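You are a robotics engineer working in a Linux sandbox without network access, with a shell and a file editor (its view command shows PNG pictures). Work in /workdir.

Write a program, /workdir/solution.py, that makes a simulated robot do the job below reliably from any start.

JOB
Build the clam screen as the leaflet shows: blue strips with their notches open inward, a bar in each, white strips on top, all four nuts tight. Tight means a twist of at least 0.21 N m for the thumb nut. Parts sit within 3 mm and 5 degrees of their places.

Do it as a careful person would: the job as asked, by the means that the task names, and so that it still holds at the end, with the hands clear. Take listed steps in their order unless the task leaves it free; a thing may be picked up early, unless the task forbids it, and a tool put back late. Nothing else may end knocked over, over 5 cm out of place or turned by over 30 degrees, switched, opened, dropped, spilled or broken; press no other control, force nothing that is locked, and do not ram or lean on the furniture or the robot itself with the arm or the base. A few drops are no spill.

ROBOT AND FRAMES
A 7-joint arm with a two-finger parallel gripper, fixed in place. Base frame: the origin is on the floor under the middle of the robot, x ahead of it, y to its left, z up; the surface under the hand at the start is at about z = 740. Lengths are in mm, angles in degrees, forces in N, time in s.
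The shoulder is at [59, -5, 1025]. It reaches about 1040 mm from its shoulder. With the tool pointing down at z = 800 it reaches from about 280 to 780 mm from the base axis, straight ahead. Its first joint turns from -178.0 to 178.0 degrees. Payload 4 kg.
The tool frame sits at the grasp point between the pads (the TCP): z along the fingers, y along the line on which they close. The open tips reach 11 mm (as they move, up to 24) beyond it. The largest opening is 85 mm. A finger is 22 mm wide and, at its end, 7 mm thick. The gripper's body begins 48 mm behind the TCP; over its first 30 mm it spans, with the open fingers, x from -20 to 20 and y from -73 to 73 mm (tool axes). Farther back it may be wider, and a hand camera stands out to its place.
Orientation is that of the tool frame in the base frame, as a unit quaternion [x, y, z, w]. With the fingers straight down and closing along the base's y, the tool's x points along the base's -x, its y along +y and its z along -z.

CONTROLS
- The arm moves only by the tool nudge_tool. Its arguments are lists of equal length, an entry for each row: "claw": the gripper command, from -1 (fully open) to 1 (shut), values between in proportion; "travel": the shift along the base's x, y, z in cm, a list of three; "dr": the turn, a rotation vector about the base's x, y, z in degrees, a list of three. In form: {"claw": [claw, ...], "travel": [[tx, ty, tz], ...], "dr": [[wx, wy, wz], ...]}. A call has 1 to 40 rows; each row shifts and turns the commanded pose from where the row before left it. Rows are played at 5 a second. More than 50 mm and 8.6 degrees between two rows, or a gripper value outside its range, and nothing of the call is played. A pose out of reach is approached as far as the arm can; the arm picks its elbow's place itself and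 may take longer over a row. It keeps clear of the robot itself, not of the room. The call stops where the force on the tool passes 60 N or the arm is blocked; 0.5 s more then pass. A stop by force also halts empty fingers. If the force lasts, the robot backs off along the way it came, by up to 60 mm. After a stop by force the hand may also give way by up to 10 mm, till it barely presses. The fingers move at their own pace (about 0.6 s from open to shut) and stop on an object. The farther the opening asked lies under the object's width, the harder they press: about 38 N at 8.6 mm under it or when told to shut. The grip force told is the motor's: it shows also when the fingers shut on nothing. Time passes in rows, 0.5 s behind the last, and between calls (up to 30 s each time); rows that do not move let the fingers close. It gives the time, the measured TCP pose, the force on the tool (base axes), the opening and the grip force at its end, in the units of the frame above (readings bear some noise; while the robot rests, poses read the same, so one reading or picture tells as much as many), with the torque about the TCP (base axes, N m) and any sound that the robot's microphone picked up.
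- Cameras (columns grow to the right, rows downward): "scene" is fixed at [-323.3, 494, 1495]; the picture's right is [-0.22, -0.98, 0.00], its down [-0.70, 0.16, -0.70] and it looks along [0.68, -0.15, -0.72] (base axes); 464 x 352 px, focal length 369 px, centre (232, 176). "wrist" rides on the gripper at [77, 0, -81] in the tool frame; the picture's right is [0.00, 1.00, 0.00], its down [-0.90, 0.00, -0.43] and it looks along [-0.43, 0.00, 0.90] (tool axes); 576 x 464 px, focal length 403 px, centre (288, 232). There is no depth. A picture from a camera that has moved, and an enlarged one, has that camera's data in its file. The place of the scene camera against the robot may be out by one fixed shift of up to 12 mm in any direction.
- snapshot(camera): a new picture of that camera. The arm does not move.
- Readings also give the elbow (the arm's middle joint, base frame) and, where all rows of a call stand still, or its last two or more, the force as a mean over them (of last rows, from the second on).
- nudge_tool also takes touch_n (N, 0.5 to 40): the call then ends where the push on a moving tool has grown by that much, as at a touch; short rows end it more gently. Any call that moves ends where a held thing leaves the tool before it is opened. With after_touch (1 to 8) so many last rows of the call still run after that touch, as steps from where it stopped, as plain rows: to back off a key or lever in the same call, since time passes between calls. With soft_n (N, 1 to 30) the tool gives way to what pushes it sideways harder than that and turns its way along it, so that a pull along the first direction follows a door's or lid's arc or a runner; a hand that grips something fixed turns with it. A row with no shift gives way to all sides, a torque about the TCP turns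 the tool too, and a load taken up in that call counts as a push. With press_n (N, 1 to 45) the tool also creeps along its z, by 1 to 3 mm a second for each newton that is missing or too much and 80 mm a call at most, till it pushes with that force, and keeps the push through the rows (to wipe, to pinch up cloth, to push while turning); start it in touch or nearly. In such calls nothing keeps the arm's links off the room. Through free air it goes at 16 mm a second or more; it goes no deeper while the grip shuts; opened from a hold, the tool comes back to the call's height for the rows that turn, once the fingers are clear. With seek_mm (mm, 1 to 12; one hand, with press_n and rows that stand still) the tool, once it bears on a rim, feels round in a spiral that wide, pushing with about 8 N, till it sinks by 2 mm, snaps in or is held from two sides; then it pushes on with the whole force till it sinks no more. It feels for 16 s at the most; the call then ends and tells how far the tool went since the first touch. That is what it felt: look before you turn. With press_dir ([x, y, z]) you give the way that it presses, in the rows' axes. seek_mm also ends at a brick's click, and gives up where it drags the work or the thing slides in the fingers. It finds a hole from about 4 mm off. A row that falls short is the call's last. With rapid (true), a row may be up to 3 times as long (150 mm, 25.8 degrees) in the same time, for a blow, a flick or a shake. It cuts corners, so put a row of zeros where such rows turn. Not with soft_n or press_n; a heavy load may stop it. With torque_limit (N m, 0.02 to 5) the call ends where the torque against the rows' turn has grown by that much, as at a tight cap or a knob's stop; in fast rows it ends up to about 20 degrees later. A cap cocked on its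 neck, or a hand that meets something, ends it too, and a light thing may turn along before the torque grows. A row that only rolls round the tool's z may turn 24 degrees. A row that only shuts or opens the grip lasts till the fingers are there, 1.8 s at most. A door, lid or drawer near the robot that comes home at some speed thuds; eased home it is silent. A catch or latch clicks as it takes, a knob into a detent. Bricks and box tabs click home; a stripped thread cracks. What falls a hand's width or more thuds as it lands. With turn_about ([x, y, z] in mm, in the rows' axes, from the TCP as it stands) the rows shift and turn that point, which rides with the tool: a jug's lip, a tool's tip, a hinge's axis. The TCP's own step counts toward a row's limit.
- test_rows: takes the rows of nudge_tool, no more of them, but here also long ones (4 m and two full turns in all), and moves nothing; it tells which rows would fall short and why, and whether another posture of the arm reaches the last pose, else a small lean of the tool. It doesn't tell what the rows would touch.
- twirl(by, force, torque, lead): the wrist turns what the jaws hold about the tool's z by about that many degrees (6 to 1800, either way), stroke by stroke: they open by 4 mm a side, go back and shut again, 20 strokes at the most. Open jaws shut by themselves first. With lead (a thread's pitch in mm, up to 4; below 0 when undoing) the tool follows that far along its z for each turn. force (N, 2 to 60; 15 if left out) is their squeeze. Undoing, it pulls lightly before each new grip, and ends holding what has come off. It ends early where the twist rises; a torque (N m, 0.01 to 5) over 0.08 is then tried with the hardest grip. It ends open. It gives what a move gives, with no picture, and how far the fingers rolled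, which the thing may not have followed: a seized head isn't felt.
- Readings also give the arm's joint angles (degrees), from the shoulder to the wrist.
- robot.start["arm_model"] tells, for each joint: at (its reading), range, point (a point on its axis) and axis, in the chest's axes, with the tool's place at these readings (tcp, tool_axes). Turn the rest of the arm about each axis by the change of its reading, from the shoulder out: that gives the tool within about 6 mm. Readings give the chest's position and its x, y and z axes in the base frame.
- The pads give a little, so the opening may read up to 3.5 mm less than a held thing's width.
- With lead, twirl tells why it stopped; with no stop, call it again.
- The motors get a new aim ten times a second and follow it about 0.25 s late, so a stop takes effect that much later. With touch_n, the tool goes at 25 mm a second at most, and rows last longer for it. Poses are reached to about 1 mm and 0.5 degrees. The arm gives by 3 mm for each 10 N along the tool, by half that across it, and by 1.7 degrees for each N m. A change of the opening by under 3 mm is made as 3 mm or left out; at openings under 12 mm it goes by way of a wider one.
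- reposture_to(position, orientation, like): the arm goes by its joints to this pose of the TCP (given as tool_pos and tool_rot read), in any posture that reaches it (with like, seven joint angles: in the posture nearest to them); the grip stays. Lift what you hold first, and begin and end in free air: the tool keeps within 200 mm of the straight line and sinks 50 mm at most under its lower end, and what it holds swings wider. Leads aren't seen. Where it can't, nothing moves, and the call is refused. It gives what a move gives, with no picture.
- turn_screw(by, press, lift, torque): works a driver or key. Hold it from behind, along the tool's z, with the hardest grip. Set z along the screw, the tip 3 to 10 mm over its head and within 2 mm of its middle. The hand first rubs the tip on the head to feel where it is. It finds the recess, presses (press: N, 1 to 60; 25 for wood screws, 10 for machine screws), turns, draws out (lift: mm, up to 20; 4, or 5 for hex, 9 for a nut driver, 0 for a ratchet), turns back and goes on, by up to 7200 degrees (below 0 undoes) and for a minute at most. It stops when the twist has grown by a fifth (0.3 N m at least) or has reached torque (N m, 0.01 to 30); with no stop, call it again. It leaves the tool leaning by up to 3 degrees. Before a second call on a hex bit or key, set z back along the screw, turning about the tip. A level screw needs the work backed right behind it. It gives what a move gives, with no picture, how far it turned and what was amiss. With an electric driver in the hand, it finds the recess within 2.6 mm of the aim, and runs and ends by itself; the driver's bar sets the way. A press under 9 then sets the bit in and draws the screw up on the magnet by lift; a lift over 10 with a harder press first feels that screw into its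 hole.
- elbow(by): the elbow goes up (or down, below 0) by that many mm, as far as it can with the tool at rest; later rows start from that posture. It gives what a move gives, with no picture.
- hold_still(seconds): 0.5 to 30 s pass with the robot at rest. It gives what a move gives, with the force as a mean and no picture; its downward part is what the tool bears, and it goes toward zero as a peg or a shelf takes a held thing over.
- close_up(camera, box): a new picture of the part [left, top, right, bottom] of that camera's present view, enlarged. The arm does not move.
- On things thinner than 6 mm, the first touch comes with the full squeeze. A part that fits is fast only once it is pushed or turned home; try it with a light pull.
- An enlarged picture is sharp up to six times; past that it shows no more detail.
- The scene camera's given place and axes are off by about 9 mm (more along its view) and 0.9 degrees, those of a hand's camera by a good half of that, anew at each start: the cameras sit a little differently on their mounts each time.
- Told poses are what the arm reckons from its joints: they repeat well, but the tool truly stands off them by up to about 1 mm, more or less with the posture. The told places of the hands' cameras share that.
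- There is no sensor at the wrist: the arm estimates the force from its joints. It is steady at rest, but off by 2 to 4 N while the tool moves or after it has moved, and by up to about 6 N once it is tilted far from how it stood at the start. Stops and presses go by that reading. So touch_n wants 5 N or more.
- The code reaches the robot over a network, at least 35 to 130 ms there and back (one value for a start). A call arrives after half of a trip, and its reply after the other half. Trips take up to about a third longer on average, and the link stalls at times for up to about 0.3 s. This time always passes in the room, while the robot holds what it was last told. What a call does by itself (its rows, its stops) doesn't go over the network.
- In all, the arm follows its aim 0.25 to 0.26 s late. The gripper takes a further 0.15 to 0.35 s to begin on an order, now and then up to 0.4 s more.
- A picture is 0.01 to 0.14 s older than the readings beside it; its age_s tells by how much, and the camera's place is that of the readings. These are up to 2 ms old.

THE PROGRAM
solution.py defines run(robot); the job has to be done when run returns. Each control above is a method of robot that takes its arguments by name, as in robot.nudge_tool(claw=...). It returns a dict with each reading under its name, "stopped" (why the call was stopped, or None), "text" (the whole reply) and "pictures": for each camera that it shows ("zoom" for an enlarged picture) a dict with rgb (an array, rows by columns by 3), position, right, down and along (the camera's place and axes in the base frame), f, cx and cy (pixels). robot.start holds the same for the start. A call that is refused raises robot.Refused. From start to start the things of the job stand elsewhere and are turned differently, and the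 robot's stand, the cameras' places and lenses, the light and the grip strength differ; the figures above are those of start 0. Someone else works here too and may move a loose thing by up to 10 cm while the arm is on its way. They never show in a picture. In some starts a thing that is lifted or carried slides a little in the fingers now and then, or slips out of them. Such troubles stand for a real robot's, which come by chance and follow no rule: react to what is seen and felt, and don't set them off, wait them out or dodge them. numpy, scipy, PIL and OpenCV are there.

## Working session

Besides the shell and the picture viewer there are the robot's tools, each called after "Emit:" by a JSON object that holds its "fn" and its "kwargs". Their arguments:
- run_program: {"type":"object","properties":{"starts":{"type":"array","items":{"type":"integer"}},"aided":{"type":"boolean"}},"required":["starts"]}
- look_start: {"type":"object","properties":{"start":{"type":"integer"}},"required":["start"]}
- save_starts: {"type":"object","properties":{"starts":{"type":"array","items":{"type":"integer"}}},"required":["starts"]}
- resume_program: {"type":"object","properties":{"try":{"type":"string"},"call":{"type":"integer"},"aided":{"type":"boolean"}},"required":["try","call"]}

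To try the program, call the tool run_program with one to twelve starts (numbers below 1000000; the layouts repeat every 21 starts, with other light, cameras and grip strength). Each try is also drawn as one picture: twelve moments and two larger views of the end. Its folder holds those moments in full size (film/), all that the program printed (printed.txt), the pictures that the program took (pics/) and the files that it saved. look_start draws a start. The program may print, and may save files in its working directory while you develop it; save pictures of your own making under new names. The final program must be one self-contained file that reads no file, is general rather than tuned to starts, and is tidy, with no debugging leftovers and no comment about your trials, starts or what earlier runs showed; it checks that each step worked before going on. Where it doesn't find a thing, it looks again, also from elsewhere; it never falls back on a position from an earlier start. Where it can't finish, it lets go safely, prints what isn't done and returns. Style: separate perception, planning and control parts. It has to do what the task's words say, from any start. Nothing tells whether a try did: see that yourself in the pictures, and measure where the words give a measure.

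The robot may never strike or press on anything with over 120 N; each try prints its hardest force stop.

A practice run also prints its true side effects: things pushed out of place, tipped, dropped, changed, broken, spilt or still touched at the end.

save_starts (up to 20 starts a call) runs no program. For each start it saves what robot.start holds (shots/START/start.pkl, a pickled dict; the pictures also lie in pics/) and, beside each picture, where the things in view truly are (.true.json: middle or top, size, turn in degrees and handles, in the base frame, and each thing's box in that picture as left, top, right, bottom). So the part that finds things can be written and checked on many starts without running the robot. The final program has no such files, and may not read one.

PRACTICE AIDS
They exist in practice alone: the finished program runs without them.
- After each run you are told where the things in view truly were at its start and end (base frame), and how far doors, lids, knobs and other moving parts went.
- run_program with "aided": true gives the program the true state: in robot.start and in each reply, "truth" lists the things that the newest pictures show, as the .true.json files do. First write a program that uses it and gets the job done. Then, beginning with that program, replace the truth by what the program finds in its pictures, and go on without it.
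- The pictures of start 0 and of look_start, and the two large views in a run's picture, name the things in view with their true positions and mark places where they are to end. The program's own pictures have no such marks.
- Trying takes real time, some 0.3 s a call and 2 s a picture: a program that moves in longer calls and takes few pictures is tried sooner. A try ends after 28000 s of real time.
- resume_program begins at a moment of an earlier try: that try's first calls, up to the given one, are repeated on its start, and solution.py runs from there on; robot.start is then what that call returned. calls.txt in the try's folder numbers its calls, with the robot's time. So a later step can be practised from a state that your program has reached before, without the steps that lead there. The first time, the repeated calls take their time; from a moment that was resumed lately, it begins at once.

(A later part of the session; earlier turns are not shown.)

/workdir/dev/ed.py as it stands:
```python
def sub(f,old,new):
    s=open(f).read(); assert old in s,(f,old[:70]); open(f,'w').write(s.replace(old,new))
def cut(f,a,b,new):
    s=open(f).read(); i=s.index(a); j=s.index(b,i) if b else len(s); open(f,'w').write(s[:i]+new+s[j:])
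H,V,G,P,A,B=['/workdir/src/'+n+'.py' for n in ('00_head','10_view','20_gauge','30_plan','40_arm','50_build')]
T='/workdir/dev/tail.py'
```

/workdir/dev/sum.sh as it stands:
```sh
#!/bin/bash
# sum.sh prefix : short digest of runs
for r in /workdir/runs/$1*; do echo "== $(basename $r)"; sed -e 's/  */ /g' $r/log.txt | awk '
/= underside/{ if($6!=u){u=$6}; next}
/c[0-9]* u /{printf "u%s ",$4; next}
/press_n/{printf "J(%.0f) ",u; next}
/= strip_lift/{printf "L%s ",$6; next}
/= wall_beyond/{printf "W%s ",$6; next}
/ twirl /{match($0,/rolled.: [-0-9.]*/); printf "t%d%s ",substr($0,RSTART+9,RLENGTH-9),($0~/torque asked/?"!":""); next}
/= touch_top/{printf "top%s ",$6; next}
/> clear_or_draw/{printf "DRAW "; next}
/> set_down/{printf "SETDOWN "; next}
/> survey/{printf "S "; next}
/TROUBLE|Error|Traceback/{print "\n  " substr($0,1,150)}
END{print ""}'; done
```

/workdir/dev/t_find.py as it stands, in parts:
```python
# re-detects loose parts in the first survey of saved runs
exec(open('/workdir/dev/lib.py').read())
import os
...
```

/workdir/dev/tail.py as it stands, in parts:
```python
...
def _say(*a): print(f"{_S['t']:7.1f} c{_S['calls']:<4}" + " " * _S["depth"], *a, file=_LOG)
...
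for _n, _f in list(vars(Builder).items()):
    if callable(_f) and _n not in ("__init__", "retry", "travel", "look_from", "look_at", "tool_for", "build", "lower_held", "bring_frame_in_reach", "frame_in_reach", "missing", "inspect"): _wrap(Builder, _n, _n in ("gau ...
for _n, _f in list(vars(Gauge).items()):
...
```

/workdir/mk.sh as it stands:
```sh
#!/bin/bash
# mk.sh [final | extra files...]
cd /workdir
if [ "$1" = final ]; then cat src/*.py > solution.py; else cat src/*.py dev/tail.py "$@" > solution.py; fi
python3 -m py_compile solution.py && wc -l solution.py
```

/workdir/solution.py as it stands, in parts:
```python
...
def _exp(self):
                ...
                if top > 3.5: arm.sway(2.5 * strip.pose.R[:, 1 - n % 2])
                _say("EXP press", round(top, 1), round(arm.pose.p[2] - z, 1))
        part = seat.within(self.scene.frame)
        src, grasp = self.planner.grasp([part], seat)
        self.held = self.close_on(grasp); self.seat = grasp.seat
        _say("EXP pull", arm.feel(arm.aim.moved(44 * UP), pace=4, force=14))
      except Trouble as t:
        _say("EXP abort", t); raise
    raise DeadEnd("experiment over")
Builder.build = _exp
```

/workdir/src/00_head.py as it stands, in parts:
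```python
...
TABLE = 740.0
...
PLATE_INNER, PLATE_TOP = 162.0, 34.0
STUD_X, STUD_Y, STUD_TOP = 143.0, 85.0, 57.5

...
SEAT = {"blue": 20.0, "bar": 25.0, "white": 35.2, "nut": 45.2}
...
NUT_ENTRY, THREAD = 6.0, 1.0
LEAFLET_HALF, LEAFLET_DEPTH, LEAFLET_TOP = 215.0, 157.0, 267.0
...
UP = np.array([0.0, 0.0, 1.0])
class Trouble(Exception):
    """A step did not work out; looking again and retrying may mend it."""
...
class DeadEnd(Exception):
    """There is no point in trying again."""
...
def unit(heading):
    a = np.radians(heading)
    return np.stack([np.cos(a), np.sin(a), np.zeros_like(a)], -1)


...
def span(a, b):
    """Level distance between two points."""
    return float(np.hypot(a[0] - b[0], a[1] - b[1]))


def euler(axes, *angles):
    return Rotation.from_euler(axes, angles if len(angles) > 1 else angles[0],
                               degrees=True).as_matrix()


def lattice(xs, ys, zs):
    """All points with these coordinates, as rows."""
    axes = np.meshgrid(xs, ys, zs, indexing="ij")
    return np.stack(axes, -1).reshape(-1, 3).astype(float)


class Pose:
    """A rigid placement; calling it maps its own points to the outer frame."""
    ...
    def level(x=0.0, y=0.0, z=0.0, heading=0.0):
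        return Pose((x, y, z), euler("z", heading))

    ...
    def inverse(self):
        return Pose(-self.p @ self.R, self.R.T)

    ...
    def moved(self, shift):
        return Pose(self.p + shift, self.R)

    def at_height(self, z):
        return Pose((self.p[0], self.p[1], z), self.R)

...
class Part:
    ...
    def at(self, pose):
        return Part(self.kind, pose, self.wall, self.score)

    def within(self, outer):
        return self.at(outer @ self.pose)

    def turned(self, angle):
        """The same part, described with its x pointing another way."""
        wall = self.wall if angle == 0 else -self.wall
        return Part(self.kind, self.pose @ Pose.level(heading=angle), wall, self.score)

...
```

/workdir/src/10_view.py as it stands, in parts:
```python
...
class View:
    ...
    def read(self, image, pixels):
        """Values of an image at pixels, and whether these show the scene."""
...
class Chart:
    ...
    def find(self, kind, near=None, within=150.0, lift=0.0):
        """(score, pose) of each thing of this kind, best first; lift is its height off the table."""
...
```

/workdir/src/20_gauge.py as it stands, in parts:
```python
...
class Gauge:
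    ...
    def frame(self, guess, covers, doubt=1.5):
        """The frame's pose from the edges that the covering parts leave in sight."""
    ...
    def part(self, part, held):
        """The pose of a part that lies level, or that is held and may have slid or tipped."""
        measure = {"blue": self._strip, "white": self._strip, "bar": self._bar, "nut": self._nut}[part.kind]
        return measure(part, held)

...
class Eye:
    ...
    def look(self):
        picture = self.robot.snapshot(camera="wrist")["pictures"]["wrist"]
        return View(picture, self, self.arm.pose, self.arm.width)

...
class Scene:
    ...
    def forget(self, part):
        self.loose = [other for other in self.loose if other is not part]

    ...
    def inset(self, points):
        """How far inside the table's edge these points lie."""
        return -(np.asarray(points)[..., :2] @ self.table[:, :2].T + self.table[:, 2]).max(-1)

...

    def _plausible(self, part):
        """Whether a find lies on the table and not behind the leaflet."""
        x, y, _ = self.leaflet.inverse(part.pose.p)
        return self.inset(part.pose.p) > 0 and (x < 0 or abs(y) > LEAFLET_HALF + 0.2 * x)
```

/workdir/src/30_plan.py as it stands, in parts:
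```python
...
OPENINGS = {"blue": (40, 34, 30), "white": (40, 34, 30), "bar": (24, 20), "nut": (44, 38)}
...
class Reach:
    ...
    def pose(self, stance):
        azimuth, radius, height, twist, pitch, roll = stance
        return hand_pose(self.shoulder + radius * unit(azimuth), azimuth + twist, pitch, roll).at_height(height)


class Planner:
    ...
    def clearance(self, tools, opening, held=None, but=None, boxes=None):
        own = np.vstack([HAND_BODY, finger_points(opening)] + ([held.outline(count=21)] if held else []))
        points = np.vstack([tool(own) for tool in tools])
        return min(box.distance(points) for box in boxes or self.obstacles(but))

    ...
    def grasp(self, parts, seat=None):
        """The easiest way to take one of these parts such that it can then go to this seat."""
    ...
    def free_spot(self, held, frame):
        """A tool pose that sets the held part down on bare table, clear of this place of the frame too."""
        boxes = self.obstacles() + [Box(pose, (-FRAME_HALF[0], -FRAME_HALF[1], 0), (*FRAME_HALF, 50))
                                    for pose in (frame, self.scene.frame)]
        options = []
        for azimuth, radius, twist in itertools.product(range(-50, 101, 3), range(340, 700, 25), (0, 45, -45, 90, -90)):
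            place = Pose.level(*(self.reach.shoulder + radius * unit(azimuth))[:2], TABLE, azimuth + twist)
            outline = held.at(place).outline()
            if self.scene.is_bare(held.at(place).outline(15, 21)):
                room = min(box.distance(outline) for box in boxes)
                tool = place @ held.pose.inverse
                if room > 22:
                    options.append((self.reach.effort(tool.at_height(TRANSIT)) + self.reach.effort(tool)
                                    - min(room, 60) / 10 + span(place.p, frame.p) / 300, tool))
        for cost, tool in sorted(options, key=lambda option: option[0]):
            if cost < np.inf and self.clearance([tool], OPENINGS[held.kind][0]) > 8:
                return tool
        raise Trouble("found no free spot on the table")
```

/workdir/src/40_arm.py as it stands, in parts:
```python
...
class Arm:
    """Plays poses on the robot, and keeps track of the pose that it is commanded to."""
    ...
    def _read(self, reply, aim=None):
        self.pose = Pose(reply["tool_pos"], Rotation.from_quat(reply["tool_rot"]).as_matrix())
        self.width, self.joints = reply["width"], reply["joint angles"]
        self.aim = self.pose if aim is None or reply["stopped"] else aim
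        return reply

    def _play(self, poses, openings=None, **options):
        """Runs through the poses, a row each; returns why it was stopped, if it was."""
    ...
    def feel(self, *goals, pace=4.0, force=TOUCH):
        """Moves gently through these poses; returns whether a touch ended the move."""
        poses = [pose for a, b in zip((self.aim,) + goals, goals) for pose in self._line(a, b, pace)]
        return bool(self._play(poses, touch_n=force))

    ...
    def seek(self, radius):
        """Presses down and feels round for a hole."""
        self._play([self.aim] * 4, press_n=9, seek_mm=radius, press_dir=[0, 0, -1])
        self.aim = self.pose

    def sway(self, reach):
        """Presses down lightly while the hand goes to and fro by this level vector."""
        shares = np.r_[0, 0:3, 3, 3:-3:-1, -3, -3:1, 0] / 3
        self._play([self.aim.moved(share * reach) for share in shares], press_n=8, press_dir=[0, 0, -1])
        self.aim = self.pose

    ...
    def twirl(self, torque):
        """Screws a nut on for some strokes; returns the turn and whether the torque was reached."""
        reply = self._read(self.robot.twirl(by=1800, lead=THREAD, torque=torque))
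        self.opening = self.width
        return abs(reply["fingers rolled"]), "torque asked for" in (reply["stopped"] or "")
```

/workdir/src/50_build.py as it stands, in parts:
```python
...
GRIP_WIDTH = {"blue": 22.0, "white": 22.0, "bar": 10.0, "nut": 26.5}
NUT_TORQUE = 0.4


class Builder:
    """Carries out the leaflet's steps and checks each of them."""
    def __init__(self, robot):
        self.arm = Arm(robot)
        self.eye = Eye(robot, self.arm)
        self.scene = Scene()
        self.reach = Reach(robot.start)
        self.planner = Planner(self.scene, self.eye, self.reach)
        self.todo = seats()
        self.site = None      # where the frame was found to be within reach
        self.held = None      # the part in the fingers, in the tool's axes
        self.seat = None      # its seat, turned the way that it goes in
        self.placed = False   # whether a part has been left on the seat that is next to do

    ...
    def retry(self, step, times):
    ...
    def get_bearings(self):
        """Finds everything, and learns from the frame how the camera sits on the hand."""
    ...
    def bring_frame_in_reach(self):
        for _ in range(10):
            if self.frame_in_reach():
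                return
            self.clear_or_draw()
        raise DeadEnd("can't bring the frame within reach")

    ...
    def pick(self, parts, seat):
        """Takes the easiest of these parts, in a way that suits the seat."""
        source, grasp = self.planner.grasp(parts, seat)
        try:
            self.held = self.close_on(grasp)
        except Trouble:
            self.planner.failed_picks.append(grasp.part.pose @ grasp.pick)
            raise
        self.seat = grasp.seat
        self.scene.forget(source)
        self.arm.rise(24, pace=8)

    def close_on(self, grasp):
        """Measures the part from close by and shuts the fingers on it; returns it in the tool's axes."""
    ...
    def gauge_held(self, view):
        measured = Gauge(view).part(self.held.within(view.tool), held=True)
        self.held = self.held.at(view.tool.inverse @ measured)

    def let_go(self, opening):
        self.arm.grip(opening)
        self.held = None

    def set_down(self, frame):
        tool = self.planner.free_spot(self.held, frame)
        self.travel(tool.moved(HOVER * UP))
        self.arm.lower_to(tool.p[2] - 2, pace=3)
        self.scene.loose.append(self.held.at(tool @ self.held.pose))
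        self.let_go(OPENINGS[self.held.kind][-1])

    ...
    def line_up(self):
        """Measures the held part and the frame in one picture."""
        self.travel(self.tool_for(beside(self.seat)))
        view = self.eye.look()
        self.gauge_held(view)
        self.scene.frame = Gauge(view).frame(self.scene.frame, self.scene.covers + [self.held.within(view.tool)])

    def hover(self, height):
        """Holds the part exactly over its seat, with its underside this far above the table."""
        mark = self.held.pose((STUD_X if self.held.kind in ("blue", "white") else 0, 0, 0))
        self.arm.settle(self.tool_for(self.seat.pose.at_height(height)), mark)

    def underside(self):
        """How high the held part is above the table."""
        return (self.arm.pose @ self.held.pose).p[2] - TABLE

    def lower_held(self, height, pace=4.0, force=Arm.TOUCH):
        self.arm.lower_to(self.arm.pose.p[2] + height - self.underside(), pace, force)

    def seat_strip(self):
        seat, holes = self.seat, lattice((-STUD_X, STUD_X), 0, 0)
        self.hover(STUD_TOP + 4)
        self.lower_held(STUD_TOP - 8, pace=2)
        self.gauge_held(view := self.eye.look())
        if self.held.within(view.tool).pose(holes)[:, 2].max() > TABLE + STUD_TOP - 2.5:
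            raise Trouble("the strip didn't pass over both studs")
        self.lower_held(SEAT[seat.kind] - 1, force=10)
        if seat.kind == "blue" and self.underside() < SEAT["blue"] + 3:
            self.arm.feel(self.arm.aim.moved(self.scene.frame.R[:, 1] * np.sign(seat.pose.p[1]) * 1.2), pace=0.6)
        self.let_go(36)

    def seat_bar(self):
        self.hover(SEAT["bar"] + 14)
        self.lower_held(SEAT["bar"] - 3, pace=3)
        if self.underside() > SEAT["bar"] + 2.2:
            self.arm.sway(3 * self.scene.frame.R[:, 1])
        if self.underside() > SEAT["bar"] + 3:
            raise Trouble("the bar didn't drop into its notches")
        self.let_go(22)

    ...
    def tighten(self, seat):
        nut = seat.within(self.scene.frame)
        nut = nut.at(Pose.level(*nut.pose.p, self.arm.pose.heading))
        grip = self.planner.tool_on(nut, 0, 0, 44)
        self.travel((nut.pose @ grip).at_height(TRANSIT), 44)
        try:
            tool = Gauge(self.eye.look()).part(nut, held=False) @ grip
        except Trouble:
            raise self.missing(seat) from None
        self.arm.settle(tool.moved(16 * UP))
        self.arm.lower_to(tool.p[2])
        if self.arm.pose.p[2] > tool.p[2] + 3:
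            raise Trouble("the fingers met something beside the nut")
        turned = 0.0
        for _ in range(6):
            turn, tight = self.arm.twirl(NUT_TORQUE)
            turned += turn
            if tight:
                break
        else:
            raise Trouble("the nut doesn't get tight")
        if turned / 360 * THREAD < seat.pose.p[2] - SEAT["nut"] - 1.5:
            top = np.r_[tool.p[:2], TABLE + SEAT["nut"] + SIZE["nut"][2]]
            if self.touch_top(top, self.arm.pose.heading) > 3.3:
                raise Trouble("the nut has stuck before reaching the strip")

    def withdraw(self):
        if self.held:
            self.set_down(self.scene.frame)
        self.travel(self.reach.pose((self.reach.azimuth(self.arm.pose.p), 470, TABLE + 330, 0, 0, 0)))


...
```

View /tmp/a.png

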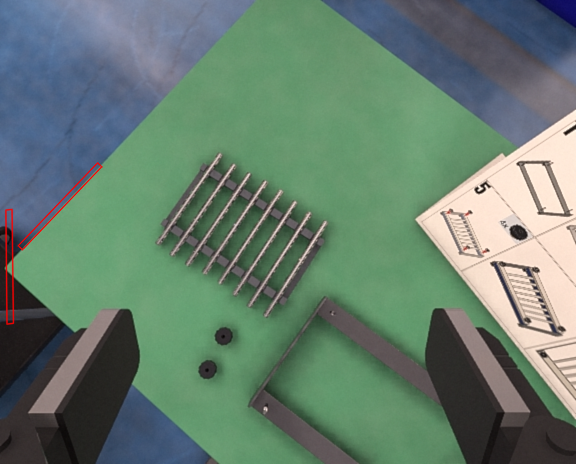

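```bash
cd /workdir && cat > /tmp/e.py <<'E'
exec(open('/workdir/dev/ed.py').read())
cut(G,'    def _plausible(self, part):',None,'''    def _plausible(self, part):
        """Whether a find lies on the table and not behind the leaflet; at the very edge it has to be a clear one."""
        x, y, _ = self.leaflet.inverse(part.pose.p)
        on_table = self.inset(part.pose.p) > (0 if part.score > 0.86 else 15)
        return on_table and (x < 0 or abs(y) > LEAFLET_HALF + 0.2 * x)


''')
E
python3 /tmp/e.py; cat /tmp/x3.py; grep -A40 -m1 'PROBE\|undo' runs/018_start44/log.txt | sed -e 's/  */ /g' | cut -c1-200 | head -5; ./dev/sum.sh 017 | grep -o 't[0-9!]*\( \|$\)' | tr -d '\n'; ./dev/sum.sh 018 | grep -o 't[0-9!]*\( \|$\)' | tr -d '\n'
```

```text
_b = Builder.build
def _build(self):
    _b(self)
    if abs(self.scene.frame.p[0] - 381) > 8: return
    for seat in self.scene.fitted[-4:]:
        nut = seat.within(self.scene.frame); nut = nut.at(Pose.level(*nut.pose.p[:2], TABLE + SEAT["nut"], self.reach.azimuth(nut.pose.p)))
        grip = self.planner.tool_on(nut, 0, 0, 44)
        self.travel((nut.pose @ grip).at_height(TRANSIT), 44)
        tool = Gauge(self.eye.look()).part(nut, held=False) @ grip
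        self.arm.settle(tool.moved(16 * UP)); self.arm.lower_to(tool.p[2]); self.arm.grip(0)
        out = []
        for d in [0] + [0.5] * 6 + [1] * 3 + [3] * 3:
            o = self.arm._read(self.arm.robot.nudge_tool(claw=[1, 1], travel=[[0, 0, 0]] * 2, dr=[[0, 0, d], [0, 0, 0]])); out.append(o["wrist_torque"][2])
        print("undo torque", out); self.arm.grip(44)
Builder.build = _build
t22t930 t900 t336! t900 t900 t373! t940 t720 t502! t870 t900 t412! t23t t t930 t900 t312! t920 t890 t395! t950 t900 t321! t tt tt tt tt tt tt tt tt tt27t t tt t tt t tt t tt t tt t tt t tt t tt t tt34t t t940 t900 t336! t920 t900 t336! t950 t720 t516! t950 t900 t335! t44t t t891 t750 t509! t910 t900 t373! t940 t900 t322! t910 t900 t372! t46t t t48t49t t t930 t720 t505! t930 t900 t360! t950 t900 t322! t910 t720 t540! 
```

```bash
cd /workdir && cat > /tmp/x5.py <<'E'

_twirl = Arm.twirl
def _yaw(arm):
    o = arm.robot.snapshot(camera="wrist")
    return [(round(t["yaw"], 1), round(t["centre"][2], 2)) for t in o.get("truth") or [] if t["name"] == "thumb nut" and span(t["centre"], arm.pose.p) < 15]
_N = [0]
def _probe(self, torque):
    plans = [(0.1, 0.2, 0.3, 0.4, 0.5, 0.6), (0.4, 0.4, 0.5, 0.6, 0.8), (0.25, 0.4, 0.6, 0.8, 1.0), (0.4, 0.5, 0.6, 0.8, 1.0, 1.3)]
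    plan = plans[_N[0] % 4]
    turn, tight = _twirl(self, plan[0])
    if tight:
        _N[0] += 1
        _say("EXP", plan[0], turn, _yaw(self))
        for t in plan[1:]:
            r = self._read(self.robot.twirl(by=90, lead=THREAD, torque=t)); self.opening = self.width
            _say("EXP", t, r["fingers rolled"], (r["stopped"] or "")[:40], _yaw(self), "crack" in r["text"])
    return turn, tight
Arm.twirl = _probe
E
./mk.sh /tmp/x5.py
```

```text
1779 solution.py
```

Emit:
{"fn": "run_program", "kwargs": {"starts": [48], "aided": true}}

```text
start 48: the program ran to its end; ended at 2629 s after 642 calls; force stops 0; side effects: none; picture: runs/020_start48/film.png
truly, at the start (base frame, mm): screen frame middle [614.0, 460.0, 769.0], turned -60.0 degrees; steel bar middle [198.0, 666.0, 750.0], turned -28.0 degrees; steel bar middle [224.0, 650.0, 750.0], turned -28.0 degrees; steel bar middle [251.0, 637.0, 750.0], turned -28.0 degrees; steel bar middle [279.0, 626.0, 750.0], turned -28.0 degrees; steel bar middle [306.0, 613.0, 750.0], turned -28.0 degrees; steel bar middle [331.0, 597.0, 750.0], turned -28.0 degrees; steel bar middle [357.0, 580.0, 750.0], turned -28.0 degrees; steel bar middle [384.0, 568.0, 750.0], turned -28.0 degrees; notched strip middle [727.0, 266.0, 748.0], turned 46.0 degrees; clamp strip middle [874.0, 229.0, 745.0], turned 44.0 degrees; notched strip middle [837.0, 259.0, 748.0], turned -135.0 degrees; clamp strip middle [899.0, 155.0, 745.0], turned 41.0 degrees; thumb nut middle [482.0, 320.0, 748.0], turned -93.0 degrees; thumb nut middle [558.0, 264.0, 748.0], turned -56.0 degrees; thumb nut middle [556.0, 184.0, 748.0], turned 130.0 degrees
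truly, at the end (base frame, mm): screen frame middle [527.0, 360.0, 769.0], turned -46.0 degrees; steel bar middle [451.0, 437.0, 770.0], turned -46.0 degrees; steel bar middle [473.0, 416.0, 770.0], turned -46.0 degrees; steel bar middle [516.0, 371.0, 770.0], turned -46.0 degrees; steel bar middle [558.0, 326.0, 770.0], turned -46.0 degrees; steel bar middle [494.0, 393.0, 770.0], turned -46.0 degrees; steel bar middle [537.0, 349.0, 770.0], turned -46.0 degrees; steel bar middle [581.0, 305.0, 770.0], turned -46.0 degrees; steel bar middle [603.0, 283.0, 770.0], turned -46.0 degrees; notched strip middle [465.0, 300.0, 768.0], turned 134.0 degrees; clamp strip middle [467.0, 300.0, 780.0], turned 134.0 degrees; notched strip middle [588.0, 419.0, 768.0], turned -46.0 degrees; clamp strip middle [589.0, 419.0, 780.0], turned -46.0 degrees; thumb nut middle [488.0, 521.0, 794.0], turned -61.0 degrees; thumb nut middle [366.0, 403.0, 794.0], turned -14.0 degrees; thumb nut middle [688.0, 317.0, 794.0], turned 89.0 degrees
troubles: 6
```

```bash
cd /workdir && grep EXP runs/020_start48/log.txt | sed -e 's/  */ /g' | cut -d' ' -f5-; ./dev/sum.sh 020
```

```text
0.1 322.0 [(24.0, 794.0)]
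0.2 21.0 the twist at the wrist rose to the torqu [(14.0, 794.0)] False
0.3 11.0 the twist at the wrist rose to the torqu [(-7.0, 794.0)] False
0.4 1.0 the twist at the wrist rose to the torqu [(-11.0, 794.0)] False
0.5 90.0 [(-14.0, 794.0)] False
0.6 90.0 [(-14.0, 794.0)] False
0.4 592.0 [(98.0, 794.0)]
0.4 1.0 the twist at the wrist rose to the torqu [(93.0, 794.0)] False
0.5 90.0 [(90.0, 794.0)] False
0.6 90.0 [(89.0, 794.0)] False
0.8 90.0 [(88.0, 794.0)] False
0.25 336.0 []
0.4 1.0 the twist at the wrist rose to the torqu [] False
0.6 90.0 [] False
0.8 90.0 [] False
1.0 90.0 [] False
0.4 412.0 [(-53.0, 794.0)]
0.5 1.0 the twist at the wrist rose to the torqu [(-58.0, 794.0)] False
0.6 90.0 [(-59.0, 794.0)] False
0.8 90.0 [(-60.0, 794.0)] False
1.0 90.0 [(-61.0, 794.0)] False
1.3 90.0 [(-61.0, 794.0)] False
== 020_start48
S DRAW SETDOWN DRAW SETDOWN DRAW SETDOWN DRAW SETDOWN DRAW 
   227.4 c90 !! TROUBLE part pic29 no blue strip where it should be
u34.9 L17.84 top21.40 J(35) top5.10 J(35) top0.60 top0.70 u39.9 L21.45 top22.10 J(40) top22.00 J(40) top21.90 J(40) top22.10 J(40) top22.00 J(40) top22.10 J(40) top21.90 J(40) top22.00 J(40) top22.00 J(40) top22.20 J(40) 
   468.0 c170 !! TROUBLE check_strip pic41 the blue strip binds on the studs
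u39.9 L21.35 top22.00 J(40) top22.20 J(40) top21.80 J(40) top22.00 J(40) top22.30 J(40) top22.10 J(40) top22.10 J(40) top22.10 J(40) top22.10 J(40) top22.00 J(40) 
   601.3 c205 !! TROUBLE check_strip pic43 the blue strip binds on the studs
u39.9 L21.51 top22.10 J(40) top22.10 J(40) top22.10 J(40) top22.10 J(40) top22.10 J(40) top22.20 J(40) top22.10 J(40) top22.10 J(40) top22.20 J(40) top21.90 J(40) 
   735.2 c240 !! TROUBLE check_strip pic45 the blue strip binds on the studs
u39.9 L21.26 top22.00 J(40) top22.00 J(40) top22.10 J(40) top22.20 J(40) top22.10 J(40) top22.10 J(40) top22.10 J(40) top22.10 J(40) top21.90 J(40) top22.00 J(40) 
   873.5 c275 !! TROUBLE check_strip pic47 the blue strip binds on the studs
u39.9 L21.51 top22.00 J(40) top22.10 J(40) top21.70 J(40) top22.00 J(40) top22.20 J(40) top22.20 J(40) top0.60 top0.50 u25.5 W3.00 u25.2 W3.36 u25.4 W3.59 u25.2 W4.11 u24.7 W4.15 u24.7 W4.13 u25.0 W3.55 u26.1 W4.20 u40.5 L3.72 top7.20 J(50) top7.00 J(50) top6.80 J(50) top7.00 J(50) top6.70 J(50) top6.80 J(50) top7.00 J(50) top6.90 J(50) top6.90 J(50) top7.00 J(50) 
   1354.8 c475 !! TROUBLE check_strip pic86 the white strip binds on the studs
u40.5 L2.21 top0.30 top0.50 u40.0 L7.20 top7.00 J(49) top0.40 top0.70 top0.30 u51.7 t910 t900 t322! t21! t11! t1! t90 t90 u51.3 t870 t720 t592! t1! t90 t90 t90 u51.9 t910 t900 t336! t1! t90 t90 t90 u51.2 t880 t900 t412! t1! t90 t90 t90 t90 
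```

```bash
cd /workdir && cat > dev/catch.py <<'E'
# offsets of a strip's holes from the studs (by the readings) just above the step, and where the hand then stopped
exec(open('/workdir/dev/lib.py').read())
import re,os
num=lambda s:[float(x) for x in re.findall(r'-?\d+\.?\d*',s)]
for d in sorted(glob.glob('/workdir/runs/0*')):
    if not any(os.path.basename(d).startswith(a) for a in sys.argv[1:]) or not os.path.exists(d+'/log.txt'): continue
    L=open(d+'/log.txt').read().split('\n'); fr=None
    for i,l in enumerate(L):
        if '= frame pic' in l: fr=num(l.split('[')[1])
        if '> seat_strip' in l:
            seg=L[i:i+40]; j=[k for k,x in enumerate(seg) if '> let_go' in x or 'TROUBLE' in x]
            if not j: continue
            seg=seg[:j[0]]; P=[x for x in seg if '= part' in x]; U=[x for x in seg if '= underside' in x]; Gr=[x for x in seg if ' grip ' in x]
            if not P: continue
            p=num(P[0].split('[')[1]); F=Pose.level(*fr[:4]); S=Pose(p[:3],euler('ZYX',*p[3:]))
            h=F.inverse(S(lattice((-STUD_X,STUD_X),0,0)))[:,:2]; o=h-np.sign(h)*(STUD_X,STUD_Y)
            us=[num(u.split('pic')[1])[1] for u in U]
            print(os.path.basename(d)[:13].ljust(13),'x %5.2f near y %5.2f far y %5.2f'%(o[1,0]*np.sign(h[1,0]),o[1,1],o[0,1]),'max %.2f'%np.hypot(*o.T).max(),'pitch %3.0f'%num(Gr[0].split('] [')[1])[1],'r %3.0f'%span(p,(59,-5)),'u',us[2:4])
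E
python3 dev/catch.py 016 017 018 020 | sort -k12,12n
```

```text
016_start7    x  0.58 near y -0.10 far y -0.10 max 0.59 pitch  -1 r 340 u [40.78, 40.58]
017_start22   x  0.54 near y  0.26 far y  0.06 max 0.60 pitch   7 r 672 u [27.08, 26.69]
017_start23   x  0.10 near y  0.23 far y -0.67 max 0.68 pitch  -0 r 609 u [37.25, 37.25]
017_start23   x -0.13 near y  0.29 far y -0.71 max 0.72 pitch  -1 r 440 u [27.65, 27.24]
017_start27   x  0.43 near y  0.09 far y -0.21 max 0.48 pitch  -0 r 506 u [27.5, 27.12]
017_start34   x  0.50 near y -0.22 far y -0.82 max 0.96 pitch  -1 r 385 u [36.67, 36.67]
017_start34   x  0.77 near y -0.51 far y -0.31 max 0.93 pitch  -1 r 384 u [27.51, 27.11]
018_start44   x  0.22 near y  0.25 far y -0.05 max 0.33 pitch  -0 r 610 u []
018_start44   x  0.23 near y  0.64 far y  0.04 max 0.68 pitch  -1 r 606 u [19.57]
018_start44   x  0.81 near y  0.15 far y -0.40 max 0.91 pitch  -1 r 440 u []
018_start44   x -0.00 near y -0.28 far y -0.78 max 0.78 pitch  -1 r 441 u [28.5]
018_start46   x  0.17 near y  0.03 far y  0.08 max 0.19 pitch  -1 r 506 u [19.22]
018_start48   x  0.67 near y -0.38 far y  0.02 max 0.77 pitch  -0 r 505 u [19.55]
018_start48   x  0.76 near y -0.16 far y -1.36 max 1.56 pitch -14 r 674 u [40.24]
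018_start49   x  0.27 near y  0.32 far y  0.32 max 0.42 pitch  -3 r 339 u [40.57]
018_start49   x  0.40 near y  0.21 far y  0.06 max 0.45 pitch  -5 r 339 u []
018_start49   x  0.55 near y -0.71 far y  0.69 max 0.90 pitch  -0 r 501 u []
018_start49   x -0.45 near y  0.36 far y -0.64 max 0.78 pitch  -1 r 502 u [20.25]
020_start48   x  0.16 near y -0.35 far y  0.55 max 0.57 pitch -20 r 677 u []
020_start48   x  0.26 near y -0.85 far y -0.60 max 0.89 pitch -20 r 509 u []
020_start48   x  0.37 near y -0.66 far y -1.16 max 1.22 pitch -14 r 675 u [39.93]
020_start48   x -0.04 near y -0.95 far y  0.60 max 0.95 pitch  -1 r 506 u [34.87]
```

```bash
cd /workdir && cat > /tmp/x6.py <<'E'

def _spiral(arm, ax, pre):
    k = np.arange(36); r = 0.7 + 2.3 * k / 35
    sh = r[:, None] * unit(36.0 * k) - pre * UP
    arm._play([arm.aim.moved(s) for s in sh] + [arm.aim.moved(-pre * UP)] * 3)
def _raster(arm, ax, pre):
    k = np.arange(37)
    sh = np.outer(2.6 * np.sin(k * 2 * np.pi / 8), ax[:, 0]) + np.outer(2.0 * np.sin(k * 2 * np.pi / 36), ax[:, 1]) - pre * UP
    arm._play([arm.aim.moved(s) for s in sh] + [arm.aim.moved(-pre * UP)] * 2)
def _ramp(arm, ax, pre):
    k = np.arange(37)
    sh = np.outer(2.4 * np.sin(k * 2 * np.pi / 7.2), ax[:, 0]) + np.outer(1.8 * np.sin(k * 2 * np.pi / 12), ax[:, 1]) - np.outer(k / 36 * 4, UP)
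    arm._play([arm.aim.moved(s) for s in sh] + [arm.aim.moved(-4 * UP)] * 2)
def _seek(arm, ax, pre): arm.seek(3)
def _exp(self):
    self.get_bearings(); arm = self.arm
    self.bring_frame_in_reach()
    seat = max(self.todo[:2], key=lambda s: span(self.scene.frame(s.pose.p), self.reach.shoulder))
    self.todo = [seat] + self.todo[2:]
    self.retry(lambda _: self.pick(self.find(seat), seat), 3)
    M = [_spiral, _raster, _ramp]; holes = lattice((-STUD_X, STUD_X), 0, 0); n = 0
    def heights():
        self.gauge_held(v := self.eye.look()); return (self.held.within(v.tool).pose(holes)[:, 2] - TABLE).round(1)
    for k in range(27):
        self.line_up(); f0 = self.scene.frame
        true = self.seat; self.seat = true.at(Pose(1.0 * unit(k * 137.5)) @ true.pose)
        self.hover(STUD_TOP + 4); self.seat = true; self.lower_held(STUD_TOP - 8, pace=2)
        h = heights()
        rel = self.scene.frame.inverse @ arm.pose @ self.held.pose; o = rel(holes)[:, :2]; o = o - np.sign(o) * (STUD_X, STUD_Y)
        out = [f"{k} f{self.scene.frame.p[:2].round(1)} off {o[1, 0]:.1f} {o[1, 1]:.1f} {o[0, 1]:.1f}"]
        if h.max() < STUD_TOP - 2.5:
            self.lower_held(37, pace=2, force=7); h = heights(); out.append(f"h{h}")
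            if h.max() > 39.5:
                for m in (M[n % 3:] + M[:n % 3] + [_seek]):
                    m(arm, self.scene.frame.R, 1.2); self.lower_held(min(36, self.underside() - 2), pace=2, force=7); h = heights()
                    out.append(f"{m.__name__}{h}")
                    if h.max() < 39.5: break
                n += 1
        else: out.append(f"top{h}")
        out.append("STUCK" * arm.feel(arm.aim.moved((STUD_TOP + 6 - self.underside()) * UP), pace=4, force=14))
        _say("EXP", *out)
    raise DeadEnd("experiment over")
Builder.build = _exp
E
./mk.sh /tmp/x6.py
```

```text
1804 solution.py
```

Emit:
{"fn": "run_program", "kwargs": {"starts": [48]}}

```text
start 48: the program ran to its end; ended at 686 s after 376 calls; force stops 0; side effects: screen comb0 is still touched; picture: runs/021_start48/film.png
truly, at the start (base frame, mm): screen frame middle [614.0, 460.0, 769.0], turned -60.0 degrees; steel bar middle [198.0, 666.0, 750.0], turned -28.0 degrees; steel bar middle [224.0, 650.0, 750.0], turned -28.0 degrees; steel bar middle [251.0, 637.0, 750.0], turned -28.0 degrees; steel bar middle [279.0, 626.0, 750.0], turned -28.0 degrees; steel bar middle [306.0, 613.0, 750.0], turned -28.0 degrees; steel bar middle [331.0, 597.0, 750.0], turned -28.0 degrees; steel bar middle [357.0, 580.0, 750.0], turned -28.0 degrees; steel bar middle [384.0, 568.0, 750.0], turned -28.0 degrees; notched strip middle [727.0, 266.0, 748.0], turned 46.0 degrees; clamp strip middle [874.0, 229.0, 745.0], turned 44.0 degrees; notched strip middle [837.0, 259.0, 748.0], turned -135.0 degrees; clamp strip middle [899.0, 155.0, 745.0], turned 41.0 degrees; thumb nut middle [482.0, 320.0, 748.0], turned -93.0 degrees; thumb nut middle [558.0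, 264.0, 748.0], turned -56.0 degrees; thumb nut middle [556.0, 184.0, 748.0], turned 130.0 degrees
truly, at the end (base frame, mm): screen frame middle [528.0, 369.0, 769.0], turned -46.0 degrees; steel bar middle [198.0, 666.0, 750.0], turned -28.0 degrees; steel bar middle [224.0, 650.0, 750.0], turned -28.0 degrees; steel bar middle [251.0, 637.0, 750.0], turned -28.0 degrees; steel bar middle [279.0, 626.0, 750.0], turned -28.0 degrees; steel bar middle [306.0, 613.0, 750.0], turned -28.0 degrees; steel bar middle [331.0, 597.0, 750.0], turned -28.0 degrees; notched strip middle [590.0, 427.0, 813.0], turned -46.0 degrees; clamp strip middle [874.0, 229.0, 745.0], turned 44.0 degrees; notched strip middle [837.0, 259.0, 748.0], turned -135.0 degrees; clamp strip middle [899.0, 155.0, 745.0], turned 41.0 degrees; thumb nut middle [696.0, 78.0, 748.0], turned -71.0 degrees; thumb nut middle [310.0, 451.0, 748.0], turned -25.0 degrees; thumb nut middle [85.0, 690.0, 748.0], turned -171.0 degrees; thumb nut middle [750.0, 12.0, 748.0], turned 36.0 degrees; bar rack middle [292.0, 618.0, 746.0], turned -28.0 degrees
Not finished: experiment over. Still to fit: blue, bar, bar, bar, bar, bar, bar, bar, bar, white, white, nut, nut, nut, nut.
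Could not withdraw the hand: found no free spot on the table.
troubles: 1
```

```bash
cd /workdir && grep EXP runs/021_start48/log.txt | sed -e 's/  */ /g' | cut -d' ' -f5-
```

```text
0 f[525.8 357.5] off 0.8 -0.4 -0.7 h[39.9 40.5] _spiral[32.9 32.9] 
1 f[525.5 359.1] off -1.0 0.6 0.9 h[37.2 36.4] 
2 f[525.6 359.1] off 0.1 -0.6 -0.6 top[53.9 55.6] 
3 f[525.9 358.9] off 0.8 0.5 0.2 h[36.1 40.5] _raster[31. 35.9] 
4 f[524.9 359.6] off -0.6 -0.7 -0.4 h[36. 36.3] 
5 f[525. 359.4] off 0.6 -0.5 -0.5 h[39.7 40.3] _ramp[21.9 35.5] 
6 f[525.2 360.9] off -0.1 0.8 0.3 h[37.8 37.1] 
7 f[525.2 361.2] off -0.2 -0.6 -0.9 h[39.7 40.6] _spiral[35.1 35.5] 
8 f[526. 362.3] off 0.8 0.6 0.4 h[39.7 40.3] _raster[36.2 36.7] 
9 f[525.3 363.5] off -0.9 1.2 0.9 h[39.5 40.6] _ramp[32.2 32.2] 
10 f[525.4 362.6] off 0.1 -0.2 -0.3 h[39.9 40.5] _spiral[33.4 34.4] 
11 f[525.7 364.1] off 0.2 1.2 1.1 h[37.6 37.2] 
12 f[525.5 364. ] off -0.8 -0.6 -0.6 h[40. 40.5] _raster[39.9 40.5] _ramp[30.2 31.4] 
13 f[526.7 363.8] off 0.7 -0.0 0.2 h[38.2 37.1] 
14 f[526.6 363.9] off -0.7 1.2 1.0 h[37.9 37.1] 
15 f[526.5 363.9] off 0.0 -0.8 -1.1 top[54.9 55.7] 
16 f[526.7 363.8] off 0.6 0.6 1.0 h[39.7 40.4] _ramp[33.1 33.6] 
17 f[526.5 364.6] off -1.2 0.3 -0.6 h[39.8 40.4] _spiral[35.5 35.8] 
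18 f[527.2 364.3] off 0.7 -1.4 -1.0 top[46.5 56.3] 
19 f[527.2 364.5] off -0.0 1.2 0.5 h[37.3 36.9] 
20 f[527.1 364.5] off -0.1 -0.3 -1.0 h[40.6 40.6] _raster[34.7 35.7] 
21 f[528.2 365.9] off 0.7 0.4 0.7 h[39.2 40.4] _ramp[31.3 32.4] 
22 f[528.1 367.2] off -1.0 0.1 0.5 h[39.5 40.6] _spiral[33. 33.9] 
23 f[527.7 367.2] off 0.6 -1.5 -1.5 top[55.4 56.6] 
24 f[527.6 367.2] off 0.4 1.1 0.5 h[37.8 36.6] 
25 f[527.5 367.2] off -1.4 -0.2 -0.0 h[32.6 40.5] _raster[21.5 37.9] 
26 f[528.5 367.1] off 0.7 -0.3 -1.1 h[40.7 40.6] _ramp[40.2 40.6] _spiral[31.2 32.2] 
```

```bash
cd /workdir && cat > /tmp/e.py <<'E'
exec(open('/workdir/dev/ed.py').read())
sub(A,'''    def sway(self, reach):''','''    def circle(self):
        """Moves in widening rounds, bearing down so slightly that the thing below isn't dragged along."""
        low = self.aim.moved(-1.2 * UP)
        rounds = np.linspace(0.7, 3.0, 36)[:, None] * unit(36.0 * np.arange(36))
        self._play([low.moved(shift) for shift in rounds] + [low] * 3)

    def sway(self, reach):''')
cut(B,'    def seat_strip(self):','    def seat_bar(self','''    def work_down(self, height):
        """Lowers the held strip, circling where a hole catches; returns whether both got down to this height."""
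        holes = lattice((-STUD_X, STUD_X), 0, 0)
        for attempt in range(5):
            if attempt:
                self.arm.circle()
            self.lower_held(min(height, self.underside() - 1), pace=2, force=7)
            view = self.eye.look()
            self.gauge_held(view)
            if self.held.within(view.tool).pose(holes)[:, 2].max() < TABLE + height + 3:
                return True
        return False

    def seat_strip(self):
        seat = self.seat
        self.hover(STUD_TOP + 4)
        if not self.work_down(STUD_TOP - 8):
            raise Trouble("the strip didn't pass over both studs")
        self.work_down(STUD_SHOULDER - 5)
        self.lower_held(SEAT[seat.kind] - 1, force=10)
        if seat.kind == "blue" and self.underside() < SEAT["blue"] + 3:
            outward = self.scene.frame.R[:, 1] * np.sign(seat.pose.p[1])
            self.arm.feel(self.arm.aim.moved(1.2 * outward), pace=0.6)
        self.let_go(36)

''')
sub(H,'STUD_X, STUD_Y, STUD_TOP = 143.0, 85.0, 57.5','STUD_X, STUD_Y = 143.0, 85.0\nSTUD_SHOULDER, STUD_TOP = 41.0, 57.5')
sub(B,'NUT_TORQUE = 0.4\n','NUT_TORQUE, NUT_TORQUE_LEAST = 0.4, 0.28\n')
sub(B,'''        turned = 0.0
        for _ in range(6):
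            turn, tight = self.arm.twirl(NUT_TORQUE)
            turned += turn
            if tight:
                break
        else:
            raise Trouble("the nut doesn't get tight")
        if turned / 360 * THREAD < seat.pose.p[2] - SEAT["nut"] - 1.5:
''','''        way = seat.pose.p[2] - SEAT["nut"]
        if self.screw_down(way) < way - 1.5:
''')
sub(B,'''    def withdraw(self):''','''    def screw_down(self, way):
        """Turns the nut till it is tight; returns how far along the thread the fingers have turned.

        Beyond the nut's whole way they can only be slipping, and the lesser torque will do.
        """
        gone = 0.0
        for _ in range(6):
            turn, tight = self.arm.twirl(NUT_TORQUE if gone < way + 0.6 else NUT_TORQUE_LEAST)
            gone += turn / 360 * THREAD
            if tight:
                return gone
        raise Trouble("the nut doesn't get tight")

    def withdraw(self):''')
sub(B,'''        self.seat = None      # its seat''','''        self.origin = None    # where it lay on the table
        self.seat = None      # its seat''')
sub(B,'''        self.seat = grasp.seat
        self.scene.forget(source)
''','''        self.seat = grasp.seat
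        if source in self.scene.loose:
            self.origin = (self.arm.pose @ self.held.pose).at_height(source.pose.p[2])
        self.scene.forget(source)
''')
sub(B,'''        tool = self.planner.free_spot(self.held, frame)
''','''        """Puts the held part on a free spot, clear of this place of the frame, or else back where it lay."""
        place = self.planner.free_spot(self.held, frame) or Pose.level(*self.origin.p, self.origin.heading)
        tool = place @ self.held.pose.inverse
''')
sub(B,'self.held.at(tool @ self.held.pose))','self.held.at(place))')
sub(P,'''        """A tool pose that sets the held part down on bare table, clear of this place of the frame too."""''','''        """A place on bare table for the held part, clear of this place of the frame too; None if there is none."""''')
sub(P,'''span(place.p, frame.p) / 300, tool))
        for cost, tool in sorted(options, key=lambda option: option[0]):
            if cost < np.inf and self.clearance([tool], OPENINGS[held.kind][0]) > 8:
                return tool
        raise Trouble("found no free spot on the table")
''','''span(place.p, frame.p) / 300, place, tool))
        for cost, place, tool in sorted(options, key=lambda option: option[0]):
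            if cost < np.inf and self.clearance([tool], OPENINGS[held.kind][0]) > 8:
                return place
        return None
''')
sub(T,'"underside", "touch_top"','"underside", "touch_top", "work_down"')
sub('/workdir/dev/sum.sh','/= strip_lift/','/ nudge 39 \\[/{printf "O(%.0f) ",u; next}\n/= strip_lift/')
E
python3 /tmp/e.py; grep -n free_spot dev/*.py; ./mk.sh
```

```text
dev/t_plan.py:16:            p,g=pl.grasp([b]); sc.loose.remove(b); held=g.part.at(g.hold.inverse); tool=pl.free_spot(held,goal); sc.loose.append(held.within(tool)); out.append(str(sc.loose[-1].pose.p[:2].round()))
1792 solution.py
```

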